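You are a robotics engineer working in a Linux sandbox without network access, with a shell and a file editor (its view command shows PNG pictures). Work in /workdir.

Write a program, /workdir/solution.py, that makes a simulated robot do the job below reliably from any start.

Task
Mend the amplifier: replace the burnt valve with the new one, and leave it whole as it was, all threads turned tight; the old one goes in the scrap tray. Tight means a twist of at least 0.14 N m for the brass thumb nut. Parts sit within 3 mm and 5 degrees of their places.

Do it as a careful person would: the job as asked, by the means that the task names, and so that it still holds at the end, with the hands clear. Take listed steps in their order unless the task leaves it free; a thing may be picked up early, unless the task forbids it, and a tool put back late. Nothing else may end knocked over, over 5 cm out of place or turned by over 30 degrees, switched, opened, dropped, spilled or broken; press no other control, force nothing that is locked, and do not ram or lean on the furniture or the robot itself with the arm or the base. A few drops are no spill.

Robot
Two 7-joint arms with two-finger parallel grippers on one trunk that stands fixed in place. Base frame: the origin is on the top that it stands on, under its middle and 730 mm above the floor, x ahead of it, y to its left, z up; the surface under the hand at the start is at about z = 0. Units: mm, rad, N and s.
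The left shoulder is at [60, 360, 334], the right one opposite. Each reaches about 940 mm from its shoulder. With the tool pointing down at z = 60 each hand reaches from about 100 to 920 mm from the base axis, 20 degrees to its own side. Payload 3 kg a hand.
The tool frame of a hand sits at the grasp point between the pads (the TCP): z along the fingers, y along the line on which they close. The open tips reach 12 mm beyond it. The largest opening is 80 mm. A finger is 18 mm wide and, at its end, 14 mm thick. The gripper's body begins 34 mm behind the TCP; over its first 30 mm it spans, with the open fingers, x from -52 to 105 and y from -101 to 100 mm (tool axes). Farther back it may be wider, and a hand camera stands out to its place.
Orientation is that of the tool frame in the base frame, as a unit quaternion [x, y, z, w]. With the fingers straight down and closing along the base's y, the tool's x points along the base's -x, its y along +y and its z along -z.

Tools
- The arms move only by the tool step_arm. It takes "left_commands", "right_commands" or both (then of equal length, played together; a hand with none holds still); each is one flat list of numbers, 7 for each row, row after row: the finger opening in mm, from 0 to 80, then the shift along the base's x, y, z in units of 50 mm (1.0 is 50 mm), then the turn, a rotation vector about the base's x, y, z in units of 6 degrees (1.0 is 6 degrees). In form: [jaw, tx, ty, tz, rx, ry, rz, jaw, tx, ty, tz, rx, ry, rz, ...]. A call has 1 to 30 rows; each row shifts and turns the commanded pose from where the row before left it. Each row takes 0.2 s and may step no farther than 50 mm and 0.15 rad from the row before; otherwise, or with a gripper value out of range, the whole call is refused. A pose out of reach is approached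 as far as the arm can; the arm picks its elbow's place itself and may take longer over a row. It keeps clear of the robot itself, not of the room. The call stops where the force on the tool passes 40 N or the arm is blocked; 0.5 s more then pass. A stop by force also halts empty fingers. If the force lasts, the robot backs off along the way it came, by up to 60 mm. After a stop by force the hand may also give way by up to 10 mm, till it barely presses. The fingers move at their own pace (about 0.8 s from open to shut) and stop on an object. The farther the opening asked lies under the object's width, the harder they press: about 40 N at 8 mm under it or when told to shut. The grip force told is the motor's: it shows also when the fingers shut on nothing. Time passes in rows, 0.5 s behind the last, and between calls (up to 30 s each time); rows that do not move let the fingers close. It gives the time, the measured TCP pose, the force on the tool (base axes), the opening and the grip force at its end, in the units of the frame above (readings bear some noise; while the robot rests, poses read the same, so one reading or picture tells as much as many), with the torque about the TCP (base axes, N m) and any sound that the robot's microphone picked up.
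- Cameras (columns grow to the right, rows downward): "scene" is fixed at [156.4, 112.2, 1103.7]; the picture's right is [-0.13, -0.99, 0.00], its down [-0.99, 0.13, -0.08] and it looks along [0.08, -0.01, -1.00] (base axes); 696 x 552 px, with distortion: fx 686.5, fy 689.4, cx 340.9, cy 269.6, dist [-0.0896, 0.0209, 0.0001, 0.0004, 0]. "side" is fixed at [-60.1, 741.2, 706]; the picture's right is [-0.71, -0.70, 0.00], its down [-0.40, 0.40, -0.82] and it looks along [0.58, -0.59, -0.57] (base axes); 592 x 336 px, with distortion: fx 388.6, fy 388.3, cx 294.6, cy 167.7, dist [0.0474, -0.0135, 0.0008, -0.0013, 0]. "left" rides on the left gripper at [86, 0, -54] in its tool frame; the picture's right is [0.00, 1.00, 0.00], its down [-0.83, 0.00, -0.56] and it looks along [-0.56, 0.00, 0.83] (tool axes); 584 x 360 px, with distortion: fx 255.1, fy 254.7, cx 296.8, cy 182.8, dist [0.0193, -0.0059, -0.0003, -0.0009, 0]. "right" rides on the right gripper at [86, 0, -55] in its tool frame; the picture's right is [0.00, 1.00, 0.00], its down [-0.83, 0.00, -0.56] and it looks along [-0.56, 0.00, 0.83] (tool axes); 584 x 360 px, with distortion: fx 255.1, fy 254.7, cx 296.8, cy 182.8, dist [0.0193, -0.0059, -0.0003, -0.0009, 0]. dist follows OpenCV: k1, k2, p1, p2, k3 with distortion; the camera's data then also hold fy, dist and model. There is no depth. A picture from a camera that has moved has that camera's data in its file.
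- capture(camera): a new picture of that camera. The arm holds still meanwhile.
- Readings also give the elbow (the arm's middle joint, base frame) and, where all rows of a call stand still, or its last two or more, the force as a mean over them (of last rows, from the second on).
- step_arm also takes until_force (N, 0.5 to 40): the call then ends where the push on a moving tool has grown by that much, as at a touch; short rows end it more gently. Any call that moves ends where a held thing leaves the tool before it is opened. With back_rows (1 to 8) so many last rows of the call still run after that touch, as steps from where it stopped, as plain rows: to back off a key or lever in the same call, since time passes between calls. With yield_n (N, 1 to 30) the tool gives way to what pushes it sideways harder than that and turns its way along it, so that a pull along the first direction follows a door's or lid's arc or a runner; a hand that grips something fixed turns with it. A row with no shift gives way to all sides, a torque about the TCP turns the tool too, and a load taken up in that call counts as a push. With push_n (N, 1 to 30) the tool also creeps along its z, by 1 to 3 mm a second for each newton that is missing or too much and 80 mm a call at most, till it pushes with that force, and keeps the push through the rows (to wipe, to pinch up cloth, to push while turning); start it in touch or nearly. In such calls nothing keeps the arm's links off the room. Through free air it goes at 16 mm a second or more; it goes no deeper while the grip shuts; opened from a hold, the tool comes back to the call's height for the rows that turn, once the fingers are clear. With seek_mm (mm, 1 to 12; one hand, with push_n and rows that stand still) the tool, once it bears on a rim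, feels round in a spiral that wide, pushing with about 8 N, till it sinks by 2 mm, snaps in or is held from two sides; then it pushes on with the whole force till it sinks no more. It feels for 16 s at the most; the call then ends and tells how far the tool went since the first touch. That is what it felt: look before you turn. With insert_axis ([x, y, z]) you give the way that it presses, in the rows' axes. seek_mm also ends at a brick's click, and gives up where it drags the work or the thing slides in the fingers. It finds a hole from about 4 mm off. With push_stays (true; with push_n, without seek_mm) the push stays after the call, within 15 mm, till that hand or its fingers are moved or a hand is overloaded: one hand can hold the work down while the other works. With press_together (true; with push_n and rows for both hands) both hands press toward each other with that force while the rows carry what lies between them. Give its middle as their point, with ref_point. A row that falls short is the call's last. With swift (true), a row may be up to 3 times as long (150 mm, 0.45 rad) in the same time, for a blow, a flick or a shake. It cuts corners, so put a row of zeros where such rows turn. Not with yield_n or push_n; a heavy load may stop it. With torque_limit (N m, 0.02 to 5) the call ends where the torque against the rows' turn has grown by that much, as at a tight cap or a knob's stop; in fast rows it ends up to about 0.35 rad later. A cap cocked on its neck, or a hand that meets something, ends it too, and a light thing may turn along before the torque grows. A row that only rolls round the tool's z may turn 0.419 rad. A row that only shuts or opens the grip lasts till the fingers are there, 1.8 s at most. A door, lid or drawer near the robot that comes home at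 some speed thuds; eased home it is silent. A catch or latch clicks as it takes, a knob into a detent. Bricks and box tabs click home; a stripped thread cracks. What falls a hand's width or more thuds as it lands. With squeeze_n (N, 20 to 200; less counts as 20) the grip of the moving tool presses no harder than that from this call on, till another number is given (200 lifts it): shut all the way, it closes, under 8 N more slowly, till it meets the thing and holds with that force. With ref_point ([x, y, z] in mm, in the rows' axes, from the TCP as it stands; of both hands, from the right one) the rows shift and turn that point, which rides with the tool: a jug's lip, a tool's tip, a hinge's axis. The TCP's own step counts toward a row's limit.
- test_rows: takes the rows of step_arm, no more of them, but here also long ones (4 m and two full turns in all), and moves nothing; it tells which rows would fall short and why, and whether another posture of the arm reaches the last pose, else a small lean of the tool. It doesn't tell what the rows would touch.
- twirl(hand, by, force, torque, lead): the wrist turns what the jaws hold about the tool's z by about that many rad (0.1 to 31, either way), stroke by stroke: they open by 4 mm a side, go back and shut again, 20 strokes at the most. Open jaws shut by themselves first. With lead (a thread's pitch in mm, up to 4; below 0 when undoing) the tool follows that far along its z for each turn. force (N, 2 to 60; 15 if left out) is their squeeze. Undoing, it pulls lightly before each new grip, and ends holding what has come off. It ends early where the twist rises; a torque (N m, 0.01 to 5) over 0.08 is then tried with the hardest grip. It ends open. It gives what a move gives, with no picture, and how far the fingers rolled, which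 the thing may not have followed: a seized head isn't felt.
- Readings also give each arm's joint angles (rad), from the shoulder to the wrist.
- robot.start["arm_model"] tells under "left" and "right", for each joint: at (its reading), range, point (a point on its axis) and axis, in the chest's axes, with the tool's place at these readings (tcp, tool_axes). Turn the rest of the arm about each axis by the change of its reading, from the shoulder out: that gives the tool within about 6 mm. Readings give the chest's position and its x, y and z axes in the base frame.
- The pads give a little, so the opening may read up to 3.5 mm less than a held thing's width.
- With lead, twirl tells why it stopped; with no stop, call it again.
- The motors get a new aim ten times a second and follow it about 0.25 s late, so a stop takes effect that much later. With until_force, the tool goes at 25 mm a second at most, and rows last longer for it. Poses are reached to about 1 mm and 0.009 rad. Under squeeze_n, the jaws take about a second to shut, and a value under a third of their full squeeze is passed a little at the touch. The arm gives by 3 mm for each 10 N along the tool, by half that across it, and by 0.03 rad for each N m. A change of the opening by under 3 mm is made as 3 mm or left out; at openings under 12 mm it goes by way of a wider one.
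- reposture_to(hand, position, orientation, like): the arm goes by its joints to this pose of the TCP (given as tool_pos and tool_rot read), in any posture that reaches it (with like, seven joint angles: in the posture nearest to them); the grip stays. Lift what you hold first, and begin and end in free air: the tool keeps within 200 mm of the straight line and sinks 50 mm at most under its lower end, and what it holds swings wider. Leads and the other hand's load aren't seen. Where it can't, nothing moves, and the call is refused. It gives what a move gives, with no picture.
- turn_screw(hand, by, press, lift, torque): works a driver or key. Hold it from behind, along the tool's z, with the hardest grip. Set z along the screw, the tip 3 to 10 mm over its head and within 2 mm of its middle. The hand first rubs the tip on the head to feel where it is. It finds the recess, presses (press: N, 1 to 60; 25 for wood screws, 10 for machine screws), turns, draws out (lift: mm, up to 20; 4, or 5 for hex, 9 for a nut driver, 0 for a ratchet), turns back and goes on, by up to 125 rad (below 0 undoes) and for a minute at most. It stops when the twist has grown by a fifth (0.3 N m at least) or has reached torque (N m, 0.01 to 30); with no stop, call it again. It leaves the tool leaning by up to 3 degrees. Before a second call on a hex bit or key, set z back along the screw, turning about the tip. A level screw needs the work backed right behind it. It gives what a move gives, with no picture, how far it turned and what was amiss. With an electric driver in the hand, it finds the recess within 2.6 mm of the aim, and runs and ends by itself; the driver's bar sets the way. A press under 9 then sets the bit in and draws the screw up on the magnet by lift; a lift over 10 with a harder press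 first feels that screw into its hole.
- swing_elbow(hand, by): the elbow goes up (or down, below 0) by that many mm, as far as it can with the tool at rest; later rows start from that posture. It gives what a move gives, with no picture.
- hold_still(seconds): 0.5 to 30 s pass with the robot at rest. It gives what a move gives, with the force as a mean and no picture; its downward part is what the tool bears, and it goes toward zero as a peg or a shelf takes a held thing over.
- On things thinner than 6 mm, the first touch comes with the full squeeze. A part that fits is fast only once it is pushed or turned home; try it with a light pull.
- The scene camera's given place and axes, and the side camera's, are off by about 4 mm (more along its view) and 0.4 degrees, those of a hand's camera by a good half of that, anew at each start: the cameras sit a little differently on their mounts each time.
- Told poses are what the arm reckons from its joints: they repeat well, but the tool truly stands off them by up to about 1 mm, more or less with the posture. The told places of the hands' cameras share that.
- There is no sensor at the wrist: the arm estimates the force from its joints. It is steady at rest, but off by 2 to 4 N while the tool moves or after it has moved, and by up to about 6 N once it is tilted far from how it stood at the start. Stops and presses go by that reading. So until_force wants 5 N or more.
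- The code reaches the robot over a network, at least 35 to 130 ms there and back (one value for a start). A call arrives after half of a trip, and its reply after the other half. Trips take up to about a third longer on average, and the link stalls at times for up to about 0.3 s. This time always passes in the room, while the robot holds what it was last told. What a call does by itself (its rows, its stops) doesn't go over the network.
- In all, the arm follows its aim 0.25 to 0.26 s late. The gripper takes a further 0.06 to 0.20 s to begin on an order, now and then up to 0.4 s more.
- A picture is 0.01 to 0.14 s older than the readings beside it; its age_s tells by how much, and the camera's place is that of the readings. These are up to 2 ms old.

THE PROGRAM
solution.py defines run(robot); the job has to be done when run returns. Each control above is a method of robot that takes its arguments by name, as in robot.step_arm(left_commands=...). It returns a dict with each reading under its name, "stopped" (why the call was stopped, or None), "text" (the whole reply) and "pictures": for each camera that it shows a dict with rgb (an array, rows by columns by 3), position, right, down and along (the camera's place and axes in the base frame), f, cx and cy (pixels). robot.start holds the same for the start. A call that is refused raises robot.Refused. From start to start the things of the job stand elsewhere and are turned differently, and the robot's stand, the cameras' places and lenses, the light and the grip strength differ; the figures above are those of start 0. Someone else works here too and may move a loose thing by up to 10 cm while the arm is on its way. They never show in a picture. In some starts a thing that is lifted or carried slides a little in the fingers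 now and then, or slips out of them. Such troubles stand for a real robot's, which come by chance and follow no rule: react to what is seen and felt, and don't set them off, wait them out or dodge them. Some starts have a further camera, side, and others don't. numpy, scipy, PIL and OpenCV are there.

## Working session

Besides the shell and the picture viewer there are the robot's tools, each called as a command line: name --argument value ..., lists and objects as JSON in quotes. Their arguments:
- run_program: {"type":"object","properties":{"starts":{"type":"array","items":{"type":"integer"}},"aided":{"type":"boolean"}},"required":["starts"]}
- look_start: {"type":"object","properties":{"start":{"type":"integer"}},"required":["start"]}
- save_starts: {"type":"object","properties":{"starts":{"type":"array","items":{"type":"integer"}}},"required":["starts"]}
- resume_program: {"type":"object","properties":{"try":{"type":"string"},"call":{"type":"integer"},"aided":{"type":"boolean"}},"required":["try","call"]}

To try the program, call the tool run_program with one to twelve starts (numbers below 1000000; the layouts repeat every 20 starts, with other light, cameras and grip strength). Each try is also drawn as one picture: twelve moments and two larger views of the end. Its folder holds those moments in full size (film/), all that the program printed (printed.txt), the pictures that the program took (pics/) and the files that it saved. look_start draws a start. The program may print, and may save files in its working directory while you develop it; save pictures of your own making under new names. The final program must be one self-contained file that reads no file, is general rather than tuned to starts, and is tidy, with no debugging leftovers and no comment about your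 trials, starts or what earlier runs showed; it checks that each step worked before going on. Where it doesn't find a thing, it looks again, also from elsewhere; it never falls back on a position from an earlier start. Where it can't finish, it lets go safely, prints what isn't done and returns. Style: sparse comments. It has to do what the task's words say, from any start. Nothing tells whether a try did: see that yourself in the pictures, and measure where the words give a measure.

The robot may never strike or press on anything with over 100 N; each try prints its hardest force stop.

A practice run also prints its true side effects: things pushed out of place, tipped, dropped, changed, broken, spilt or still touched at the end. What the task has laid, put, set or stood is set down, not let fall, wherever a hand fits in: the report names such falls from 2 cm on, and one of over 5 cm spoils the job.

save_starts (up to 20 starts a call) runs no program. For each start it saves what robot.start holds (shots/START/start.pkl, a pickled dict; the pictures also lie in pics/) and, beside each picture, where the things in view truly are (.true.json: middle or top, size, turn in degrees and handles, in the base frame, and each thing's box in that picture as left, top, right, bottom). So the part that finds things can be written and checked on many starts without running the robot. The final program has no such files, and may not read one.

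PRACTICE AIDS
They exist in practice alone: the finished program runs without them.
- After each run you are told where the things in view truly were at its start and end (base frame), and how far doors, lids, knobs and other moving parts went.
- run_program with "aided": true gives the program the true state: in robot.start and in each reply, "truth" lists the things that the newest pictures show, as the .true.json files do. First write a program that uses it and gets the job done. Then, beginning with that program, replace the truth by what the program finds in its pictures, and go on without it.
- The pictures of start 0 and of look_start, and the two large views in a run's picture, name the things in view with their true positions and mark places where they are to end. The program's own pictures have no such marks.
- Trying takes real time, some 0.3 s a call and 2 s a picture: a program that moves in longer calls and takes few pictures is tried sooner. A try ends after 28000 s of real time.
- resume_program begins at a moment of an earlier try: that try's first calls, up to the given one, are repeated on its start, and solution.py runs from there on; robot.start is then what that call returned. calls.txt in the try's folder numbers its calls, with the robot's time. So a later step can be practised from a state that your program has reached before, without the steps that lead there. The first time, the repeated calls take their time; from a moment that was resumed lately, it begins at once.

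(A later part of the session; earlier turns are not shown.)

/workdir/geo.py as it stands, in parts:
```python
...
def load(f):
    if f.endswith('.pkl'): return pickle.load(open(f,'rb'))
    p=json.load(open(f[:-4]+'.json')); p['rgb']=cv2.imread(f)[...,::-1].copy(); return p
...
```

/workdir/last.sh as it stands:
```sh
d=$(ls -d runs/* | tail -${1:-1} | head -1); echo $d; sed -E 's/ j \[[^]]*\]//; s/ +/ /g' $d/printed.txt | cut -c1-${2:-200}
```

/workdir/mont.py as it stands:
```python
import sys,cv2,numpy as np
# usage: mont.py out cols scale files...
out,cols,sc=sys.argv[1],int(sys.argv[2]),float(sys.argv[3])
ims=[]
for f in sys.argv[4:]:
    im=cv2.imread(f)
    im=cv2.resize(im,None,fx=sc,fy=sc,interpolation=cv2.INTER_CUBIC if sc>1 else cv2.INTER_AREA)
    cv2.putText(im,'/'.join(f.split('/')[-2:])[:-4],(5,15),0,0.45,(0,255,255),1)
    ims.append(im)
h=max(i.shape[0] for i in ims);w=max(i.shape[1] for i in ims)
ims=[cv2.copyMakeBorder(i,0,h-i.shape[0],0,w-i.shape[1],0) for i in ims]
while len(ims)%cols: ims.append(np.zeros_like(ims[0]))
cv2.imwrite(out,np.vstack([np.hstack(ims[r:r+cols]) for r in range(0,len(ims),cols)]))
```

```bash
cd /workdir; ls start0 start0/pics shots/0 shots/0/pics runs runs/010_start0; cat shots/0/pics/000_right.true.json | head -c 5000; nproc; free -g
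```

```text
runs:
002_start0
003_start0
003_start3
004_start0
005_start0
006_start0
007_start0
008_start0
009_start0
010_start0

runs/010_start0:
b0.pkl
b0.png
b1.pkl
b1.png
b2.pkl
b2.png
b3.pkl
b3.png
c0.pkl
c0.png
c1.pkl
c1.png
c2.pkl
c2.png
c3.pkl
c3.png
c4.pkl
c4.png
c4s.pkl
c4s.png
c5.pkl
c5.png
calls.txt
film
film.png
h-1_0.pkl
h-1_0.png
h-1_20.pkl
h-1_20.png
h-1_20b.pkl
h-1_20b.png
h1_0.pkl
h1_0.png
h1_20.pkl
h1_20.png
h1_20b.pkl
h1_20b.png
n-1_0.pkl
n-1_0.png
n-1_15.pkl
n-1_15.png
n-1_150.pkl
n-1_150.png
n-1_40.pkl
n-1_40.png
n-1_a.pkl
n-1_a.png
n-1_b.pkl
n-1_b.png
n1_0.pkl
n1_0.png
n1_15.pkl
n1_15.png
n1_150.pkl
n1_150.png
n1_40.pkl
n1_40.png
n1_a.pkl
n1_a.png
n1_b.pkl
n1_b.png
p-1.pkl
p-1.png
p1.pkl
p1.png
pics
printed.txt
r-1_0.pkl
r-1_0.png
r-1_1.pkl
r-1_1.png
r-1_2.pkl
r-1_2.png
r-1_3.pkl
r-1_3.png
r-1_4.pkl
r-1_4.png
r-1_5.pkl
r-1_5.png
r-1_6.pkl
r-1_6.png
r-1_7.pkl
r-1_7.png
r-1_8.pkl
r-1_8.png
r1_0.pkl
r1_0.png
r1_1.pkl
r1_1.png
r1_2.pkl
r1_2.png
r1_3.pkl
r1_3.png
r1_4.pkl
r1_4.png
r1_5.pkl
r1_5.png
r1_6.pkl
r1_6.png
r1_7.pkl
r1_7.png
r1_8.pkl
r1_8.png
solution.py

shots/0:
pics
start.pkl

shots/0/pics:
000_left.json
000_left.png
000_left.true.json
000_right.json
000_right.png
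000_right.true.json
000_scene.json
000_scene.png
000_scene.true.json
000_side.json
000_side.png
000_side.true.json

start0:
pics

start0/pics:
000_left.json
000_left.png
000_right.json
000_right.png
000_scene.json
000_scene.png
000_side.json
000_side.png
{"time_s": 0.0, "things": [{"name": "valve cage", "centre": [352.0, 125.0, 117.0], "size": [275.0, 56.0, 114.0], "yaw": -90.0, "tilt": 0, "foot_top_z": [60.0, 174.0]}, {"name": "new valve", "centre": [389.0, 397.0, 25.0], "size": [30.0, 30.0, 82.0], "yaw": -123.0, "tilt": 92, "foot_top_z": [8.0, 41.0]}, {"name": "output valve", "centre": [352.0, 125.0, 93.0], "size": [35.0, 35.0, 94.0], "yaw": -90.0, "tilt": 0, "foot_top_z": [47.0, 140.0]}, {"name": "rectifier valve", "centre": [352.0, 69.0, 90.0], "size": [30.0, 30.0, 88.0], "yaw": -90.0, "tilt": 0, "foot_top_z": [47.0, 134.0]}, {"name": "valve shield", "centre": [352.0, 181.0, 98.0], "size": [40.0, 40.0, 76.0], "yaw": -90.0, "tilt": 0, "foot_top_z": [60.0, 136.0]}, {"name": "brass thumb nut", "centre": [352.0, 249.0, 70.0], "size": [21.0, 21.0, 14.0], "yaw": -90.0, "tilt": 0, "foot_top_z": [63.0, 77.0]}, {"name": "brass thumb nut", "centre": [352.0, 1.0, 70.0], "size": [21.0, 21.0, 14.0], "yaw": -90.0, "tilt": 0, "foot_top_z": [63.0, 77.0]}, {"name": "scrap tray", "top": [439.0, -165.0, 14.0], "size": [124.0, 94.0], "yaw": -90.0}, {"name": "leaflet", "centre": [604.0, 125.0, 143.0], "size": [420.0, 193.0, 265.0], "yaw": -90.0, "tilt": 0, "foot_top_z": [10.0, 275.0], "box": [306, 27, 596, 225]}, {"name": "scrap tray", "centre": [439.0, -165.0, 24.0], "size": [130.0, 100.0, 28.0], "yaw": -90.0, "tilt": 0, "foot_top_z": [10.0, 38.0], "box": [202, -1, 300, 13]}, {"name": "amplifier chassis", "centre": [385.0, 125.0, 66.0], "size": [290.0, 170.0, 112.0], "yaw": -90.0, "tilt":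 0, "foot_top_z": [10.0, 122.0]}]}2
               total        used        free      shared  buff/cache   available
Mem:               3           0           3           0           0           3
Swap:              0           0           0
```

```bash
cd /workdir; python3 mont.py v/a.png 3 1 runs/010_start0/{n1_150,n1_40,n1_15,n1_0,n1_a,n1_b,r1_3,h1_0,h1_20}.png; python3 mont.py v/b.png 2 1.3 start0/pics/000_{scene,side,left,right}.png; ./last.sh 1 220 | head -70
```

```text
bash: ./last.sh: Permission denied
```

View /workdir/v/a.png

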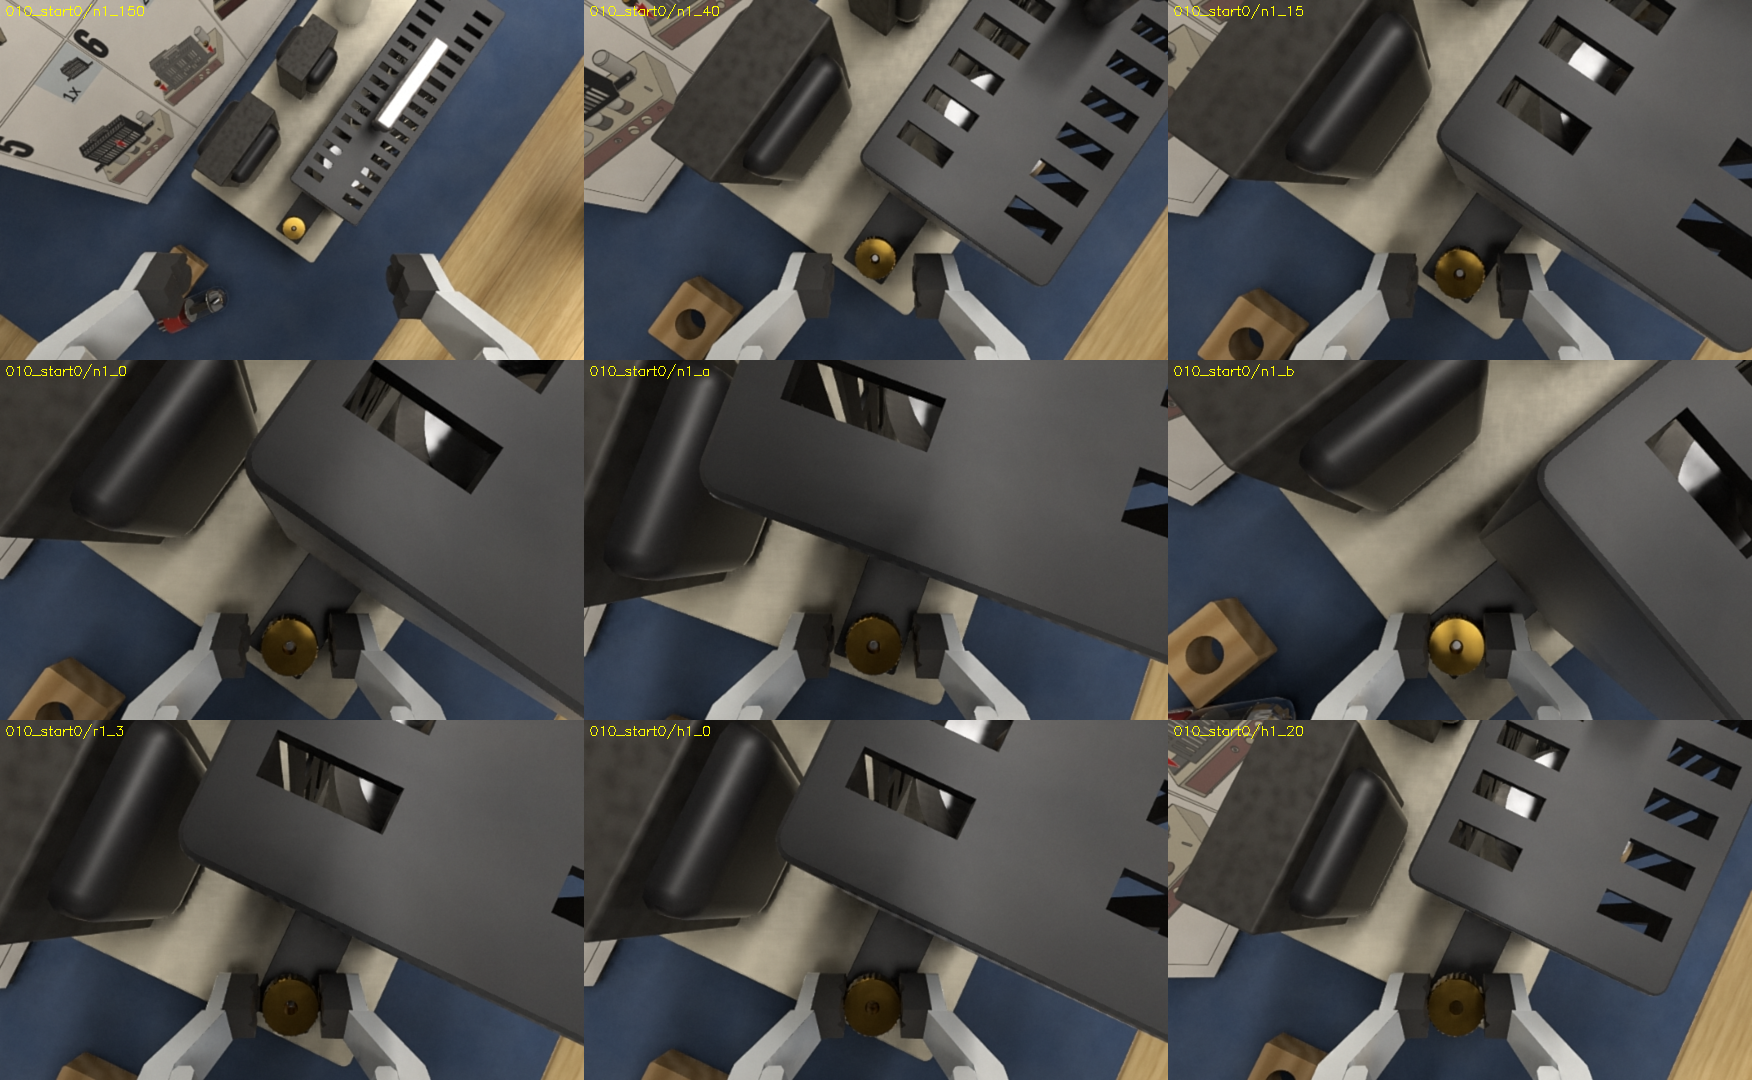

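View /workdir/v/b.png

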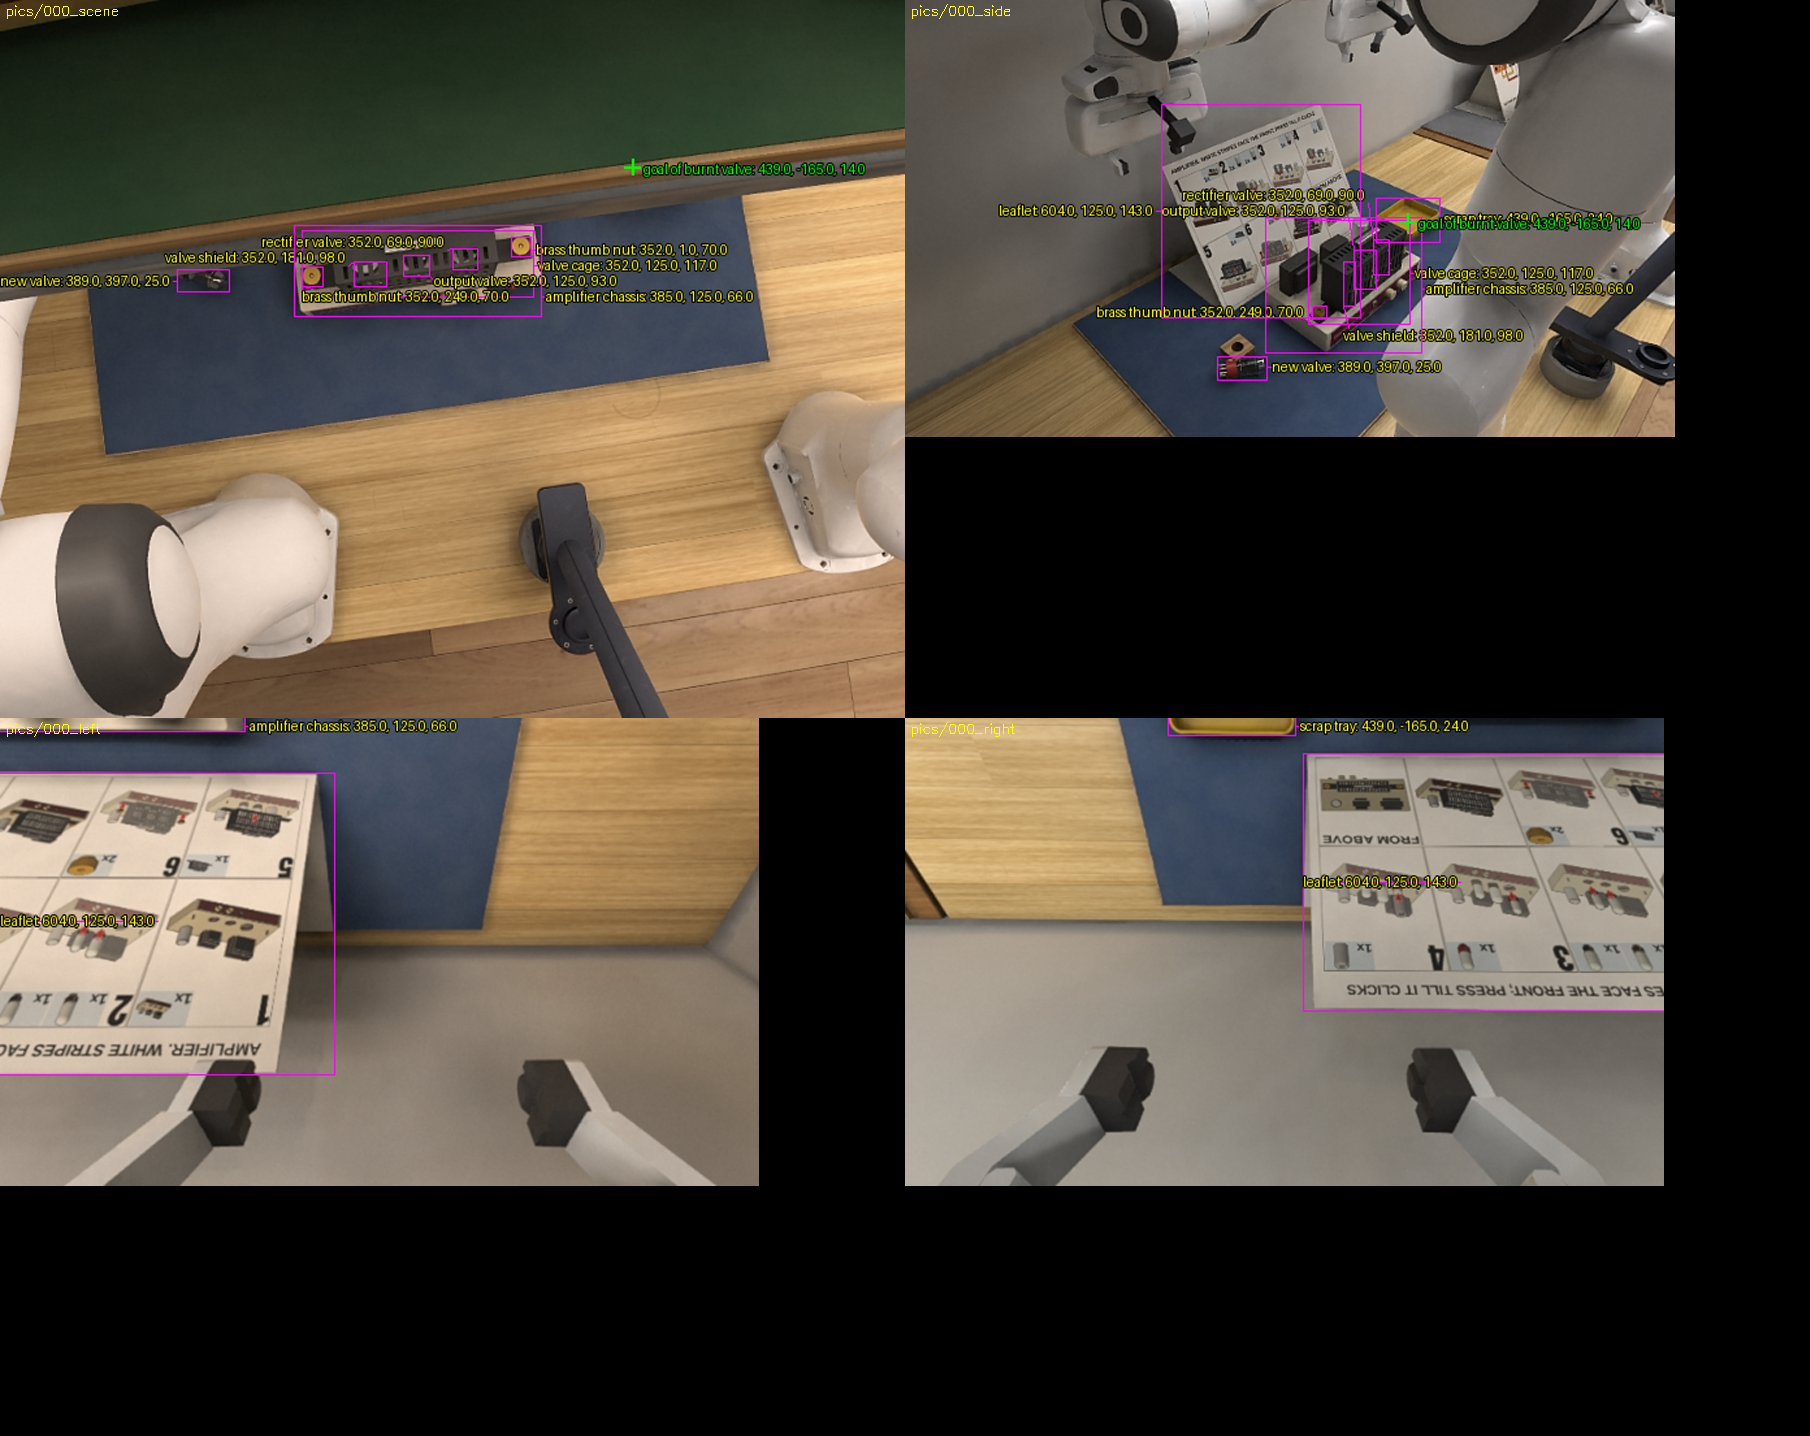

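```bash
cd /workdir; chmod +x last.sh; sed -E 's/ +/ /g' runs/010_start0/printed.txt | cut -c1-260 | head -75; cat srch.py; head -90 runs/010_start0/calls.txt | cut -c1-150 | tail -35
```

```text
1.6 l move cmd [400. 480. 420.] at [399.2 479.8 419.8] rerr 0.28 F [0.7, -1.9, -1.0] T [0.33, 0.15, 0.07] op 80.0 0.0 j [-0.19 -0.64 -0.12 2.44 -0.07 1.33 -0.27] 
3.8 r move cmd [400. 125. 330.] at [400.4 125. 329.6] rerr 0.23 F [1.0, -0.8, 2.0] T [0.24, -0.09, -0.02] op 80.0 0.0 j [ 0.64 0.14 0.34 1.9 -0.06 1.11 1. ] 
7.9 r move cmd [352.3 249. 230.5] at [352.6 249.5 230.7] rerr 0.41 F [0.9, 0.3, 1.0] T [0.0, 0.03, 0.23] op 80.0 0.1 j [ 0.97 0.81 0.47 1.19 -0.77 1.7 -0.7 ] 
9.2 r move cmd [352.3 249. 120.5] at [352.6 248.9 120.9] rerr 0.23 F [-0.2, -0.7, 1.5] T [0.2, 0.0, 0.0] op 31.9 0.1 j [ 0.98 0.95 0.43 1.23 -0.81 1.54 -0.61] 
10.0 r move cmd [352.3 249. 95.5] at [353.4 249.4 95.8] rerr 0.23 F [1.3, -0.1, 1.2] T [0.05, 0.0, 0.09] op 31.9 0.1 j [ 0.99 0.99 0.41 1.22 -0.81 1.51 -0.6 ] 
11.1 r move cmd [352.3 249. 80.5] at [353. 248.8 80.7] rerr 0.13 F [-0.4, 0.3, 0.7] T [0.03, -0.17, 0.17] op 31.9 0.0 j [ 0.99 1.01 0.41 1.22 -0.82 1.5 -0.59] 
12.3 r move cmd [352.3 249. 80.5] at [352.8 249.1 80.5] rerr 0.19 F [0.5, 0.1, 0.6] T [-0.01, -0.22, 0.09] op 31.9 0.0 j [ 1.02 1.11 0.39 1.01 -0.7 1.65 -0.46] 
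13.6 r grip cmd [352.3 249. 80.5] at [352.5 248.7 81.1] rerr 0.26 F [0.0, -1.4, 1.7] T [0.04, -0.11, 0.03] op 21.0 31.3 j [ 1.02 1.11 0.39 1.01 -0.7 1.65 -0.46] 
15.7 r move cmd [352.3 249. 80.5] at [352.7 248.8 81.1] rerr 0.37 F [0.7, -1.3, 5.9] T [0.24, -0.01, 0.2] op 21.0 31.2 j [ 0.97 0.92 0.41 1.4 -0.93 1.34 -0.72] 
NUT [([353.0, 249.0, 70.0], -60.0), ([353.0, 1.0, 70.0], -90.0)]
17.2 r move cmd [352.3 249. 80.5] at [352.8 249.1 80.2] rerr 0.13 F [0.9, -0.3, 0.3] T [0.15, 0.06, 0.15] op 31.9 0.1 j [ 1.02 1.07 0.38 1.09 -0.72 1.59 -0.51] 
18.2 r grip cmd [352.3 249. 80.5] at [352.9 249.1 80.2] rerr 0.05 F [0.8, -0.2, 0.3] T [0.13, 0.06, 0.15] op 23.9 0.1 j [ 1.02 1.07 0.38 1.09 -0.72 1.59 -0.51] 
23.5 r roll cmd [352.3 249. 80.5] at [352.8 248.8 80.6] rerr 0.05 F [1.9, 0.3, 1.5] T [-0.07, 0.08, -0.13] op 23.9 0.1 j [ 1.01 1.07 0.4 1.09 -0.73 1.59 -0.51] 
NUT [([353.0, 249.0, 71.0], -59.0), ([353.0, 1.0, 70.0], -90.0)]
24.5 r move cmd [352.3 249. 81.4] at [352.9 248.8 81.2] rerr 0.05 F [1.7, 0.7, 0.0] T [-0.19, 0.03, -0.06] op 31.9 0.1 j [ 1.01 1.07 0.4 1.09 -0.73 1.59 -0.51] 
25.5 r grip cmd [352.3 249. 81.4] at [352.9 248.8 81.2] rerr 0.05 F [1.7, 0.7, -0.1] T [-0.19, 0.03, -0.06] op 23.9 0.1 j [ 1.01 1.07 0.4 1.09 -0.73 1.59 -0.51] 
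30.6 r roll cmd [352.3 249. 81.4] at [353.2 248.8 81.6] rerr 0.05 F [1.0, 0.2, -0.2] T [-0.05, 0.06, -0.11] op 23.9 0.1 j [ 1.02 1.07 0.38 1.09 -0.72 1.59 -0.51] 
NUT [([353.0, 249.0, 72.0], -72.0), ([353.0, 1.0, 70.0], -90.0)]
31.7 r move cmd [352.3 249. 82.3] at [353.3 249.1 82.5] rerr 0.05 F [0.4, 0.8, -1.4] T [-0.18, -0.01, -0.12] op 31.9 0.0 j [ 1.02 1.07 0.38 1.09 -0.72 1.59 -0.51] 
32.6 r grip cmd [352.3 249. 82.3] at [353.3 249.1 82.4] rerr 0.05 F [0.5, 0.8, -1.5] T [-0.19, -0.01, -0.12] op 23.9 0.0 j [ 1.02 1.07 0.38 1.09 -0.72 1.59 -0.51] 
38.0 r roll cmd [352.3 249. 82.3] at [353.1 249. 82.2] rerr 0.05 F [1.0, 0.6, 1.3] T [0.07, 0.15, -0.08] op 23.9 0.1 j [ 1.01 1.07 0.4 1.09 -0.74 1.59 -0.51] 
NUT [([353.0, 249.0, 72.0], -68.0), ([353.0, 1.0, 70.0], -90.0)]
39.2 r move cmd [352.3 249. 83.2] at [353. 248.9 83.2] rerr 0.05 F [1.4, 1.3, 0.4] T [-0.02, 0.15, -0.09] op 31.9 0.0 j [ 1.01 1.07 0.4 1.09 -0.74 1.6 -0.51] 
40.2 r grip cmd [352.3 249. 83.2] at [353. 248.8 83.1] rerr 0.05 F [1.3, 1.2, 0.3] T [-0.01, 0.14, -0.09] op 23.9 0.0 j [ 1.01 1.07 0.4 1.09 -0.74 1.6 -0.51] 
45.4 r roll cmd [352.3 249. 83.2] at [352.7 249. 83.1] rerr 0.11 F [1.2, 0.3, 0.7] T [0.02, 0.08, -0.05] op 23.9 0.2 j [ 1.02 1.07 0.38 1.09 -0.72 1.59 -0.51] 
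NUT [([353.0, 249.0, 73.0], -65.0), ([353.0, 1.0, 70.0], -90.0)]
46.4 r grip cmd [352.3 249. 83.2] at [352.6 248.7 83.1] rerr 0.13 F [0.4, -1.4, 0.5] T [0.09, 0.06, -0.03] op 20.8 22.0 j [ 1.02 1.07 0.38 1.09 -0.72 1.59 -0.51] 
47.2 r move cmd [352.3 249. 86.2] at [352.6 248.7 83.1] rerr 0.28 F [-1.5, -1.6, -5.7] T [0.13, -0.01, -0.03] op 20.8 22.7 j [ 1.02 1.07 0.38 1.09 -0.72 1.59 -0.51] 
48.0 r move cmd [352.3 249. 84.1] at [352.6 248.8 83.1] rerr 0.28 F [-2.4, -4.5, -0.1] T [0.11, 0.07, -0.04] op 20.8 22.2 j [ 1.02 1.07 0.38 1.09 -0.72 1.59 -0.51] 
49.3 r move cmd [352.3 249. 84.1] at [352.7 248.7 83.1] rerr 0.13 F [1.3, -0.5, -0.1] T [0.06, 0.06, -0.05] op 31.7 0.1 j [ 1.02 1.07 0.38 1.09 -0.72 1.59 -0.51] 
50.1 r grip cmd [352.3 249. 84.1] at [352.6 248.7 83. ] rerr 0.13 F [1.3, -0.5, -0.1] T [0.08, 0.05, -0.04] op 25.8 0.0 j [ 1.02 1.07 0.38 1.09 -0.72 1.59 -0.51] 
52.9 r roll cmd [352.3 249. 84.1] at [353.3 249.1 84. ] rerr 0.12 F [-1.5, 1.3, 0.3] T [0.0, -0.18, 0.12] op 23.1 0.2 j [ 1.02 1.07 0.38 1.08 -0.72 1.59 -0.52] 
NUT [([353.0, 249.0, 74.0], 85.0), ([353.0, 1.0, 70.0], -90.0)]
54.0 r grip cmd [352.3 249. 84.1] at [352.7 248.7 84. ] rerr 0.26 F [-3.3, -1.9, 1.5] T [-0.09, -0.22, -0.06] op 20.8 23.7 j [ 1.02 1.07 0.38 1.09 -0.72 1.59 -0.52] 
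55.0 r move cmd [352.3 249. 87.1] at [352.7 248.7 84.1] rerr 0.26 F [-2.1, 1.4, -5.4] T [-0.1, -0.24, -0.07] op 20.8 23.3 j [ 1.02 1.06 0.38 1.09 -0.72 1.59 -0.52] 
55.7 r move cmd [352.3 249. 84.5] at [352.7 248.7 84. ] rerr 0.26 F [-3.0, -0.9, -0.5] T [-0.08, -0.22, -0.07] op 20.8 23.5 j [ 1.02 1.06 0.38 1.09 -0.72 1.59 -0.52] 
57.1 r move cmd [352.3 249. 84.5] at [352.7 248.6 84. ] rerr 0.24 F [0.5, 2.7, -0.6] T [-0.14, -0.19, -0.06] op 31.7 0.1 j [ 1.02 1.06 0.38 1.09 -0.72 1.59 -0.52] 
58.1 r grip cmd [352.3 249. 84.5] at [352.7 248.6 83.9] rerr 0.24 F [0.5, 2.8, -0.7] T [-0.15, -0.18, -0.07] op 25.8 0.0 j [ 1.02 1.06 0.38 1.09 -0.72 1.59 -0.52] 
60.9 r roll cmd [352.3 249. 84.5] at [353. 249.9 84.3] rerr 0.19 F [-0.3, 0.8, 0.6] T [0.12, 0.13, -0.09] op 23.5 1.4 j [ 1.03 1.07 0.37 1.08 -0.71 1.59 -0.52] 
NUT [([353.0, 249.0, 74.0], -115.0), ([353.0, 1.0, 70.0], -90.0)]
61.9 r grip cmd [352.3 249. 84.5] at [352.9 248.5 84.1] rerr 0.23 F [-3.4, -3.1, 2.8] T [-0.08, 0.18, -0.13] op 21.2 23.4 j [ 1.03 1.07 0.37 1.08 -0.71 1.6 -0.52] 
62.7 r move cmd [352.3 249. 87.5] at [352.9 248.5 84.1] rerr 0.23 F [-1.8, 0.6, -5.0] T [-0.07, 0.11, -0.15] op 21.0 22.8 j [ 1.03 1.06 0.37 1.08 -0.71 1.59 -0.52] 
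63.4 r move cmd [352.3 249. 84.5] at [352.9 248.5 84.1] rerr 0.41 F [-2.7, -1.6, 0.3] T [-0.09, 0.16, -0.14] op 21.0 23.3 j [ 1.03 1.07 0.37 1.08 -0.71 1.6 -0.52] 
64.8 r move cmd [352.3 249. 84.5] at [352.9 248.5 84. ] rerr 0.36 F [1.1, 1.5, 0.3] T [-0.08, 0.18, -0.15] op 32.1 0.0 j [ 1.03 1.06 0.37 1.09 -0.71 1.59 -0.52] 
65.8 r grip cmd [352.3 249. 84.5] at [352.8 248.5 84. ] rerr 0.36 F [1.1, 1.5, 0.3] T [-0.07, 0.17, -0.15] op 26.0 0.0 j [ 1.03 1.06 0.37 1.09 -0.71 1.59 -0.52] 
68.5 r roll cmd [352.3 249. 84.5] at [353.2 249.6 84.4] rerr 0.23 F [-1.0, 0.5, 1.6] T [-0.01, -0.01, 0.0] op 23.3 0.6 j [ 1.03 1.07 0.36 1.08 -0.7 1.59 -0.52] 
NUT [([353.0, 249.0, 74.0], 22.0), ([353.0, 1.0, 70.0], -90.0)]
69.6 r grip cmd [352.3 249. 84.5] at [352.3 249.2 84.6] rerr 0.36 F [-1.3, 0.4, 1.2] T [-0.12, 0.12, -0.08] op 21.0 22.6 j [ 1.03 1.06 0.36 1.08 -0.7 1.59 -0.52] 
70.3 r move cmd [352.3 249. 87.5] at [352.3 249.2 84.6] rerr 0.36 F [-1.6, -0.3, -4.3] T [-0.05, 0.05, -0.09] op 20.8 22.8 j [ 1.03 1.07 0.36 1.08 -0.7 1.6 -0.52] 
71.1 r move cmd [352.3 249. 84.5] at [352.4 249.3 84.6] rerr 0.34 F [-3.0, -3.9, 2.9] T [-0.1, 0.11, -0.07] op 20.8 23.2 j [ 1.03 1.07 0.36 1.08 -0.7 1.6 -0.52] 
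72.5 r move cmd [352.3 249. 84.5] at [352.4 249.2 84.5] rerr 0.26 F [1.4, 0.7, 1.1] T [-0.13, 0.13, -0.07] op 31.7 0.1 j [ 1.03 1.07 0.36 1.08 -0.7 1.59 -0.52] 
73.4 r grip cmd [352.3 249. 84.5] at [352.4 249.2 84.5] rerr 0.26 F [1.5, 0.8, 1.1] T [-0.12, 0.16, -0.07] op 23.7 0.1 j [ 1.03 1.07 0.36 1.08 -0.7 1.59 -0.52] 
76.2 r roll cmd [352.3 249. 84.5] at [353.2 249.6 84.1] rerr 0.26 F [1.1, -0.4, 0.4] T [0.05, 0.15, -0.06] op 23.7 0.1 j [ 1.04 1.07 0.35 1.08 -0.7 1.59 -0.52] 
NUT [([353.0, 249.0, 75.0], 154.0), ([353.0, 1.0, 70.0], -90.0)]
77.2 r grip cmd [352.3 249. 84.5] at [352.6 249.2 84.1] rerr 0.24 F [-1.5, 0.4, -0.2] T [0.16, 0.05, -0.06] op 21.0 23.2 j [ 1.03 1.06 0.35 1.09 -0.7 1.58 -0.52] 
78.0 r move cmd [352.3 249. 87.5] at [352.6 249.2 84.1] rerr 0.11 F [-1.8, -0.4, -5.6] T [0.18, 0.02, -0.06] op 21.0 22.7 j [ 1.03 1.06 0.35 1.09 -0.7 1.58 -0.52] 
78.8 r move cmd [352.3 249. 84.5] at [352.6 249.2 84.1] rerr 0.11 F [-2.7, -2.6, -0.1] T [0.16, 0.06, -0.06] op 21.0 22.5 j [ 1.03 1.06 0.35 1.09 -0.7 1.58 -0.52] 
80.2 r move cmd [352.3 249. 84.5] at [352.7 249.1 84.2] rerr 0.21 F [1.1, -0.4, -0.1] T [0.19, 0.03, -0.08] op 31.9 0.1 j [ 1.03 1.06 0.35 1.09 -0.7 1.58 -0.52] 
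81.8 r grip cmd [352.3 249. 84.5] at [352.6 249.2 84.1] rerr 0.21 F [1.0, -0.2, 0.0] T [0.17, 0.03, -0.08] op 23.1 0.0 j [ 1.03 1.06 0.35 1.09 -0.7 1.58 -0.52] 
84.5 r roll cmd [352.3 249. 84.5] at [353.5 249.7 84.5] rerr 0.17 F [3.7, -0.5, 0.8] T [0.04, 0.25, -0.19] op 23.1 0.4 j [ 1.04 1.06 0.35 1.09 -0.69 1.58 -0.52] 
NUT [([353.0, 249.0, 75.0], -9.0), ([353.0, 1.0, 70.0], -90.0)]
85.6 r grip cmd [352.3 249. 84.5] at [352.9 249.2 84.2] rerr 0.26 F [-0.2, -0.9, 1.3] T [0.07, 0.13, -0.15] op 21.0 23.2 j [ 1.04 1.06 0.35 1.09 -0.69 1.58 -0.53] 
86.4 r move cmd [352.3 249. 87.5] at [353. 249.5 86.4] rerr 0.27 F [-2.7, -2.0, 0.0] T [0.07, 0.06, -0.06] op 20.8 23.2 j [ 1.04 1.06 0.35 1.09 -0.69 1.59 -0.53] 
87.4 r move cmd [352.3 249. 107.5] at [353.9 249.7 108.3] rerr 0.21 F [0.7, 1.2, 0.2] T [0.08, 0.06, -0.11] op 20.8 23.2 j [ 1.03 1.02 0.35 1.1 -0.69 1.61 -0.54] 
88.2 r move cmd [343.85 267.13 107.5 ] at [345.9 267.4 107.6] rerr 0.11 F [0.6, 1.2, -0.4] T [-0.09, -0.17, -0.11] op 20.8 23.6 j [ 1.08 1.09 0.34 0.96 -0.68 1.67 -0.56] 
89.0 r move cmd [343.85 267.13 147.5 ] at [345.2 267.9 147. ] rerr 0.24 F [0.6, 2.4, 0.3] T [-0.22, 0.02, -0.01] op 20.8 23.7 j [ 1.08 1.04 0.35 0.96 -0.67 1.71 -0.58] 
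89.8 r move cmd [240. 267.13 147.5 ] at [331.3 268.1 148. ] rerr 0.17 F [0.4, 0.8, 0.9] T [0.06, -0.11, -0.02] op 20.8 22.7 j [ 1.09 1.02 0.36 1. -0.66 1.71 -0.55] ['right hand out of reach, approached as far as the arm can: row 1 (row 1: the arm would meet th
91.0 r move cmd [320.7 217.7 157.1] at [320.7 217.7 157.1] rerr 0.00 F [-6.0, -1.0, -2.5] T [0.17, -0.03, -0.04] op 21.0 23.6 j [ 0.98 0.82 0.39 1.33 -0.57 1.61 -0.38] ['stops so far: 1, the hardest at 46 N', 'stopped in row 4 (right hand): the force on the to
91.9 r move cmd [317.7 215.3 157.9] at [317.7 215.3 157.9] rerr 0.00 F [0.2, 2.6, 0.8] T [-0.16, -0.1, 0.06] op 21.0 23.4 j [ 0.97 0.78 0.39 1.39 -0.58 1.56 -0.36] ['stops so far: 2, the hardest at 46 N', 'stopped in row 2 (right hand): the force on the tool p
92.9 r move cmd [317.53 215.06 157.61] at [317. 215.2 157.8] rerr 0.20 F [1.0, 1.8, 1.6] T [0.16, 0.04, -0.11] op 21.0 23.1 j [ 0.98 0.78 0.39 1.39 -0.58 1.56 -0.36] ['stops so far: 2, the hardest at 46 N', "stopped in row 2 (right hand): the force on the tool
93.9 r grip cmd [317.53 215.06 157.61] at [317. 215.2 157.7] rerr 0.20 F [1.2, 0.9, 1.5] T [0.16, 0.07, -0.15] op 39.9 0.1 j [ 0.98 0.78 0.39 1.39 -0.58 1.56 -0.36] ['stops so far: 2, the hardest at 46 N']
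94.7 r move cmd [317.53 215.06 187.61] at [317. 214.4 188. ] rerr 0.16 F [0.9, 0.7, -0.2] T [0.07, -0.01, -0.03] op 39.9 0.0 j [ 0.97 0.74 0.4 1.39 -0.57 1.61 -0.38] ['stops so far: 2, the hardest at 46 N']
NUT [([313.0, 228.0, 67.0], -1.0), ([354.0, -7.0, 70.0], -87.0)]
96.1 r move cmd [317.53 215.06 387.61] at [317. 215.2 343.1] rerr 0.20 F [-0.1, 0.4, -0.3] T [0.09, -0.04, -0.13] op 39.9 0.0 j [ 1.01 0.63 0.41 1.16 -0.54 1.9 -0.5 ] ['right hand out of reach, approached as far as the arm can: row 4 (row 4: the arm would meet
97.4 r move cmd [400. 125. 350.] at [317. 215.3 343. ] rerr 110.20 F [0.0, 0.4, 0.0] T [0.09, -0.03, -0.13] op 79.8 0.0 j [ 1.01 0.63 0.41 1.16 -0.54 1.91 -0.5 ] ['right hand out of reach, approached as far as the arm can: row 1 (row 1: the arm would meet the 
from kin import *
rng=np.random.default_rng(0)
K={k:Kin(k) for k in('left','right')}
import sys
for s in (1,-1):
 for y0 in (25,125):
  for side in ('left','right'):
   for flip in (0,1):
    k=K[side]; t=28
    F=rz(180) if flip else np.eye(3)
    p=np.array([352,y0+s*124,80.])
    pose=lambda phi: lean(180-s*(90-phi),t)@F
    sols=[]
    for n in range(14):
        q,e=k.ik(p,pose(28),k.lo+(k.hi-k.lo)*(.15+.7*rng.random(7)),push=.4,it=70)
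        if e>2e-3: continue
        if any(np.abs(q-o[1]).max()<.5 for o in sols): continue
        m=k.margin(q).min(); qs=[]
        for rngs in ((21,14),(35,42)):
            qq=q
            for phi in rngs:
                qq,e=k.ik(p,pose(phi),qq); m=min(m,k.margin(qq).min()) if e<2e-3 else -1
            qs.append(qq)
        sols.append((m,q,np.abs(qs[0]-qs[1]).max()))
    sols.sort(key=lambda o:-o[0])
    for m,q,dq in sols[:2]:
        P=k.fk(q)[2]
        if m>0.02: print('nut',s,'y0',y0,side,'inner' if flip else 'outer','m %.2f dq %.2f'%(m,dq),q,'elbow',P[3].round(),'wrist',P[4].round())
56 72.5 s step_arm
57 73.4 s step_arm
58 76.2 s step_arm
59 76.3 s capture
60 77.2 s step_arm
61 78.0 s step_arm
62 78.8 s step_arm
63 80.2 s step_arm
64 81.8 s step_arm
65 84.5 s step_arm
66 84.6 s capture
67 85.6 s step_arm
68 86.4 s step_arm
69 86.4 s capture
70 87.4 s step_arm
71 87.4 s capture
72 88.2 s step_arm
73 88.3 s capture
74 89.0 s step_arm
75 89.8 s step_arm
76 91.0 s step_arm
77 91.9 s step_arm
78 92.9 s step_arm
79 93.9 s step_arm
80 94.7 s step_arm
81 94.7 s capture
82 96.1 s step_arm
83 97.4 s step_arm
84 101.2 s step_arm
85 103.9 s step_arm
86 108.1 s step_arm
87 108.1 s capture
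88 109.4 s step_arm
89 109.5 s capture
90 110.4 s step_arm
```

```bash
cd /workdir; grep -o "\['[^]]*out of reach[^]]*\]" runs/010_start0/printed.txt | sort | uniq -c | cut -c1-500 | head -20; grep -l "out of reach" runs/*/printed.txt; python3 -c "
import pickle
S=pickle.load(open('shots/0/start.pkl','rb'))
print(S.keys()); print(S['text']); print(S['arm_model'])"
```

```text
      1 ['right hand out of reach, approached as far as the arm can: row 1 (row 1: the arm would meet the other arm; short by 20.0 mm and 0.0 rad)']
      1 ['right hand out of reach, approached as far as the arm can: row 1 (row 1: the arm would meet the other arm; short by 9.0 mm and 0.122 rad)', 'stops so far: 2, the hardest at 46 N']
      1 ['right hand out of reach, approached as far as the arm can: row 4 (row 4: the arm would meet the other arm; short by 5.0 mm and 0.0 rad)', 'stops so far: 2, the hardest at 46 N']
runs/010_start0/printed.txt
dict_keys(['stopped', 'text', 'time_s', 'left_tool_pos', 'left_tool_rot', 'left_force', 'left_torque', 'left_opening', 'left_grip_force', 'left_joint angles', 'left_elbow', 'right_tool_pos', 'right_tool_rot', 'right_force', 'right_torque', 'right_opening', 'right_grip_force', 'right_joint angles', 'right_elbow', 'chest position', 'chest axes', 'pictures', 'arm_model'])
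time_s: 0.0
left_tool_pos: [555.3, 409.3, 363.6]
left_tool_rot: [0.001, 1.0, 0.0, 0.0]
left_force: [0.0, 0.0, 0.0]
left_torque: [0.0, 0.0, 0.0]
left_opening: 80.0
left_grip_force: 0.1
left_joint angles: [-0.096, -0.173, -0.003, 2.183, 0.0, 1.131, -0.099]
left_elbow: [87.0, 363.1, 660.0]
right_tool_pos: [568.3, -105.6, 405.8]
right_tool_rot: [0.0, 1.0, 0.0, 0.0]
right_force: [0.0, 0.0, 0.0]
right_torque: [0.0, 0.0, 0.0]
right_opening: 80.0
right_grip_force: 0.1
right_joint angles: [0.38, 0.023, 0.084, 1.85, -0.002, 1.269, 0.464]
right_elbow: [139.9, -319.9, 647.9]
chest position: [-0.0, 0.1, 334.0]
chest axes: [[1.0, 0.0, 0.0], [0.0, 1.0, 0.0], [0.0, 0.0, 1.0]]
{'left': {'at': [-0.09652, -0.17244, -0.00262, 2.18323, -0.00087, 1.13028, -0.10018], 'range': [[-2.86234, 2.86234], [-1.72788, 1.72788], [-2.86234, 2.86234], [0.10472, 3.03687], [-2.86234, 2.86234], [-0.57596, 3.12414], [-3.64774, 2.07694]], 'point': [[60.0, 360.0, 0.0], [60.0, 360.0, 0.0], [6.0, 354.8, 311.3], [86.9, 362.8, 325.5], [467.6, 400.6, 236.6], [467.6, 400.6, 236.6], [555.2, 409.3, 129.6]], 'axis': [[0.0, 0.0, -1.0], [-0.0963, 0.9954, 0.0], [0.1708, 0.0165, -0.9852], [-0.0989, 0.9951, -0.0005], [-0.9003, -0.0893, 0.4259], [-0.0986, 0.9951, 0.0003], [-0.0004, -0.0004, 1.0]], 'slides': [False, False, False, False, False, False, False], 'tcp': [555.3, 409.4, 29.6], 'tool_axes': [[-1.0, 0.0015, -0.0004], [0.0015, 1.0, 0.0004], [0.0004, 0.0004, -1.0]]}, 'right': {'at': [0.37996, 0.02199, 0.08447, 1.85092, -0.00175, 1.26885, 0.46478], 'range': [[-2.86234, 2.86234], [-1.72788, 1.72788], [-2.86234, 2.86234], [0.10472, 3.03687], [-2.86234, 2.86234], [-0.57596, 3.12414], [-3.64774, 2.07694]], 'point': [[60.0, -360.0, 0.0], [60.0, -360.0, 0.0], [66.5, -357.4, 316.0], [140.2, -320.5, 314.1], [489.9, -145.2, 278.7],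 [489.9, -145.2, 278.7], [568.5, -105.7, 171.7]], 'axis': [[0.0, 0.0, 1.0], [-0.3709, 0.9287, 0.0], [0.0205, 0.0082, 0.9998], [-0.448, 0.8941, 0.0019], [0.8533, 0.4282, -0.2975], [-0.4484, 0.8938, 0.0001], [-0.0002, 0.0, -1.0]], 'slides': [False, False, False, False, False, False, False], 'tcp': [568.5, -105.7, 71.7], 'tool_axes': [[-1.0, -0.0003, 0.0002], [-0.0003, 1.0, 0.0], [-0.0002, 0.0, -1.0]]}}
```

View /workdir/runs/010_start0/film.png

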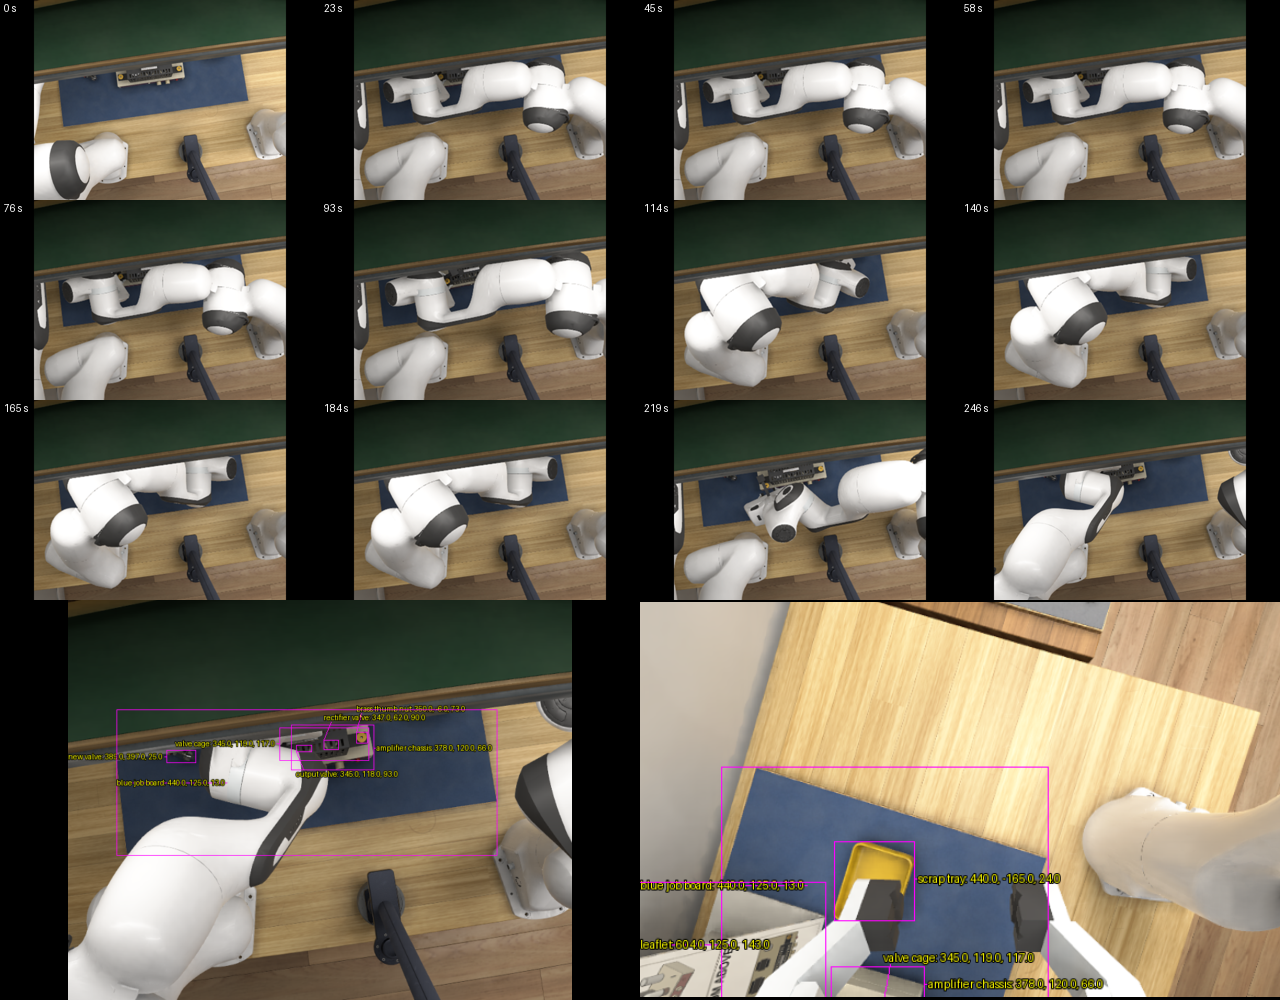

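```bash
cd /workdir; python3 mont.py v/a.png 5 0.55 shots/{0..19}/pics/000_scene.png; ls shots/*/pics/000_side.png | wc -l; python3 mont.py v/b.png 4 0.8 shots/*/pics/000_side.png;  python3 mont.py v/c.png 4 0.75 shots/{0..19}/pics/000_left.png
```

```text
20
```

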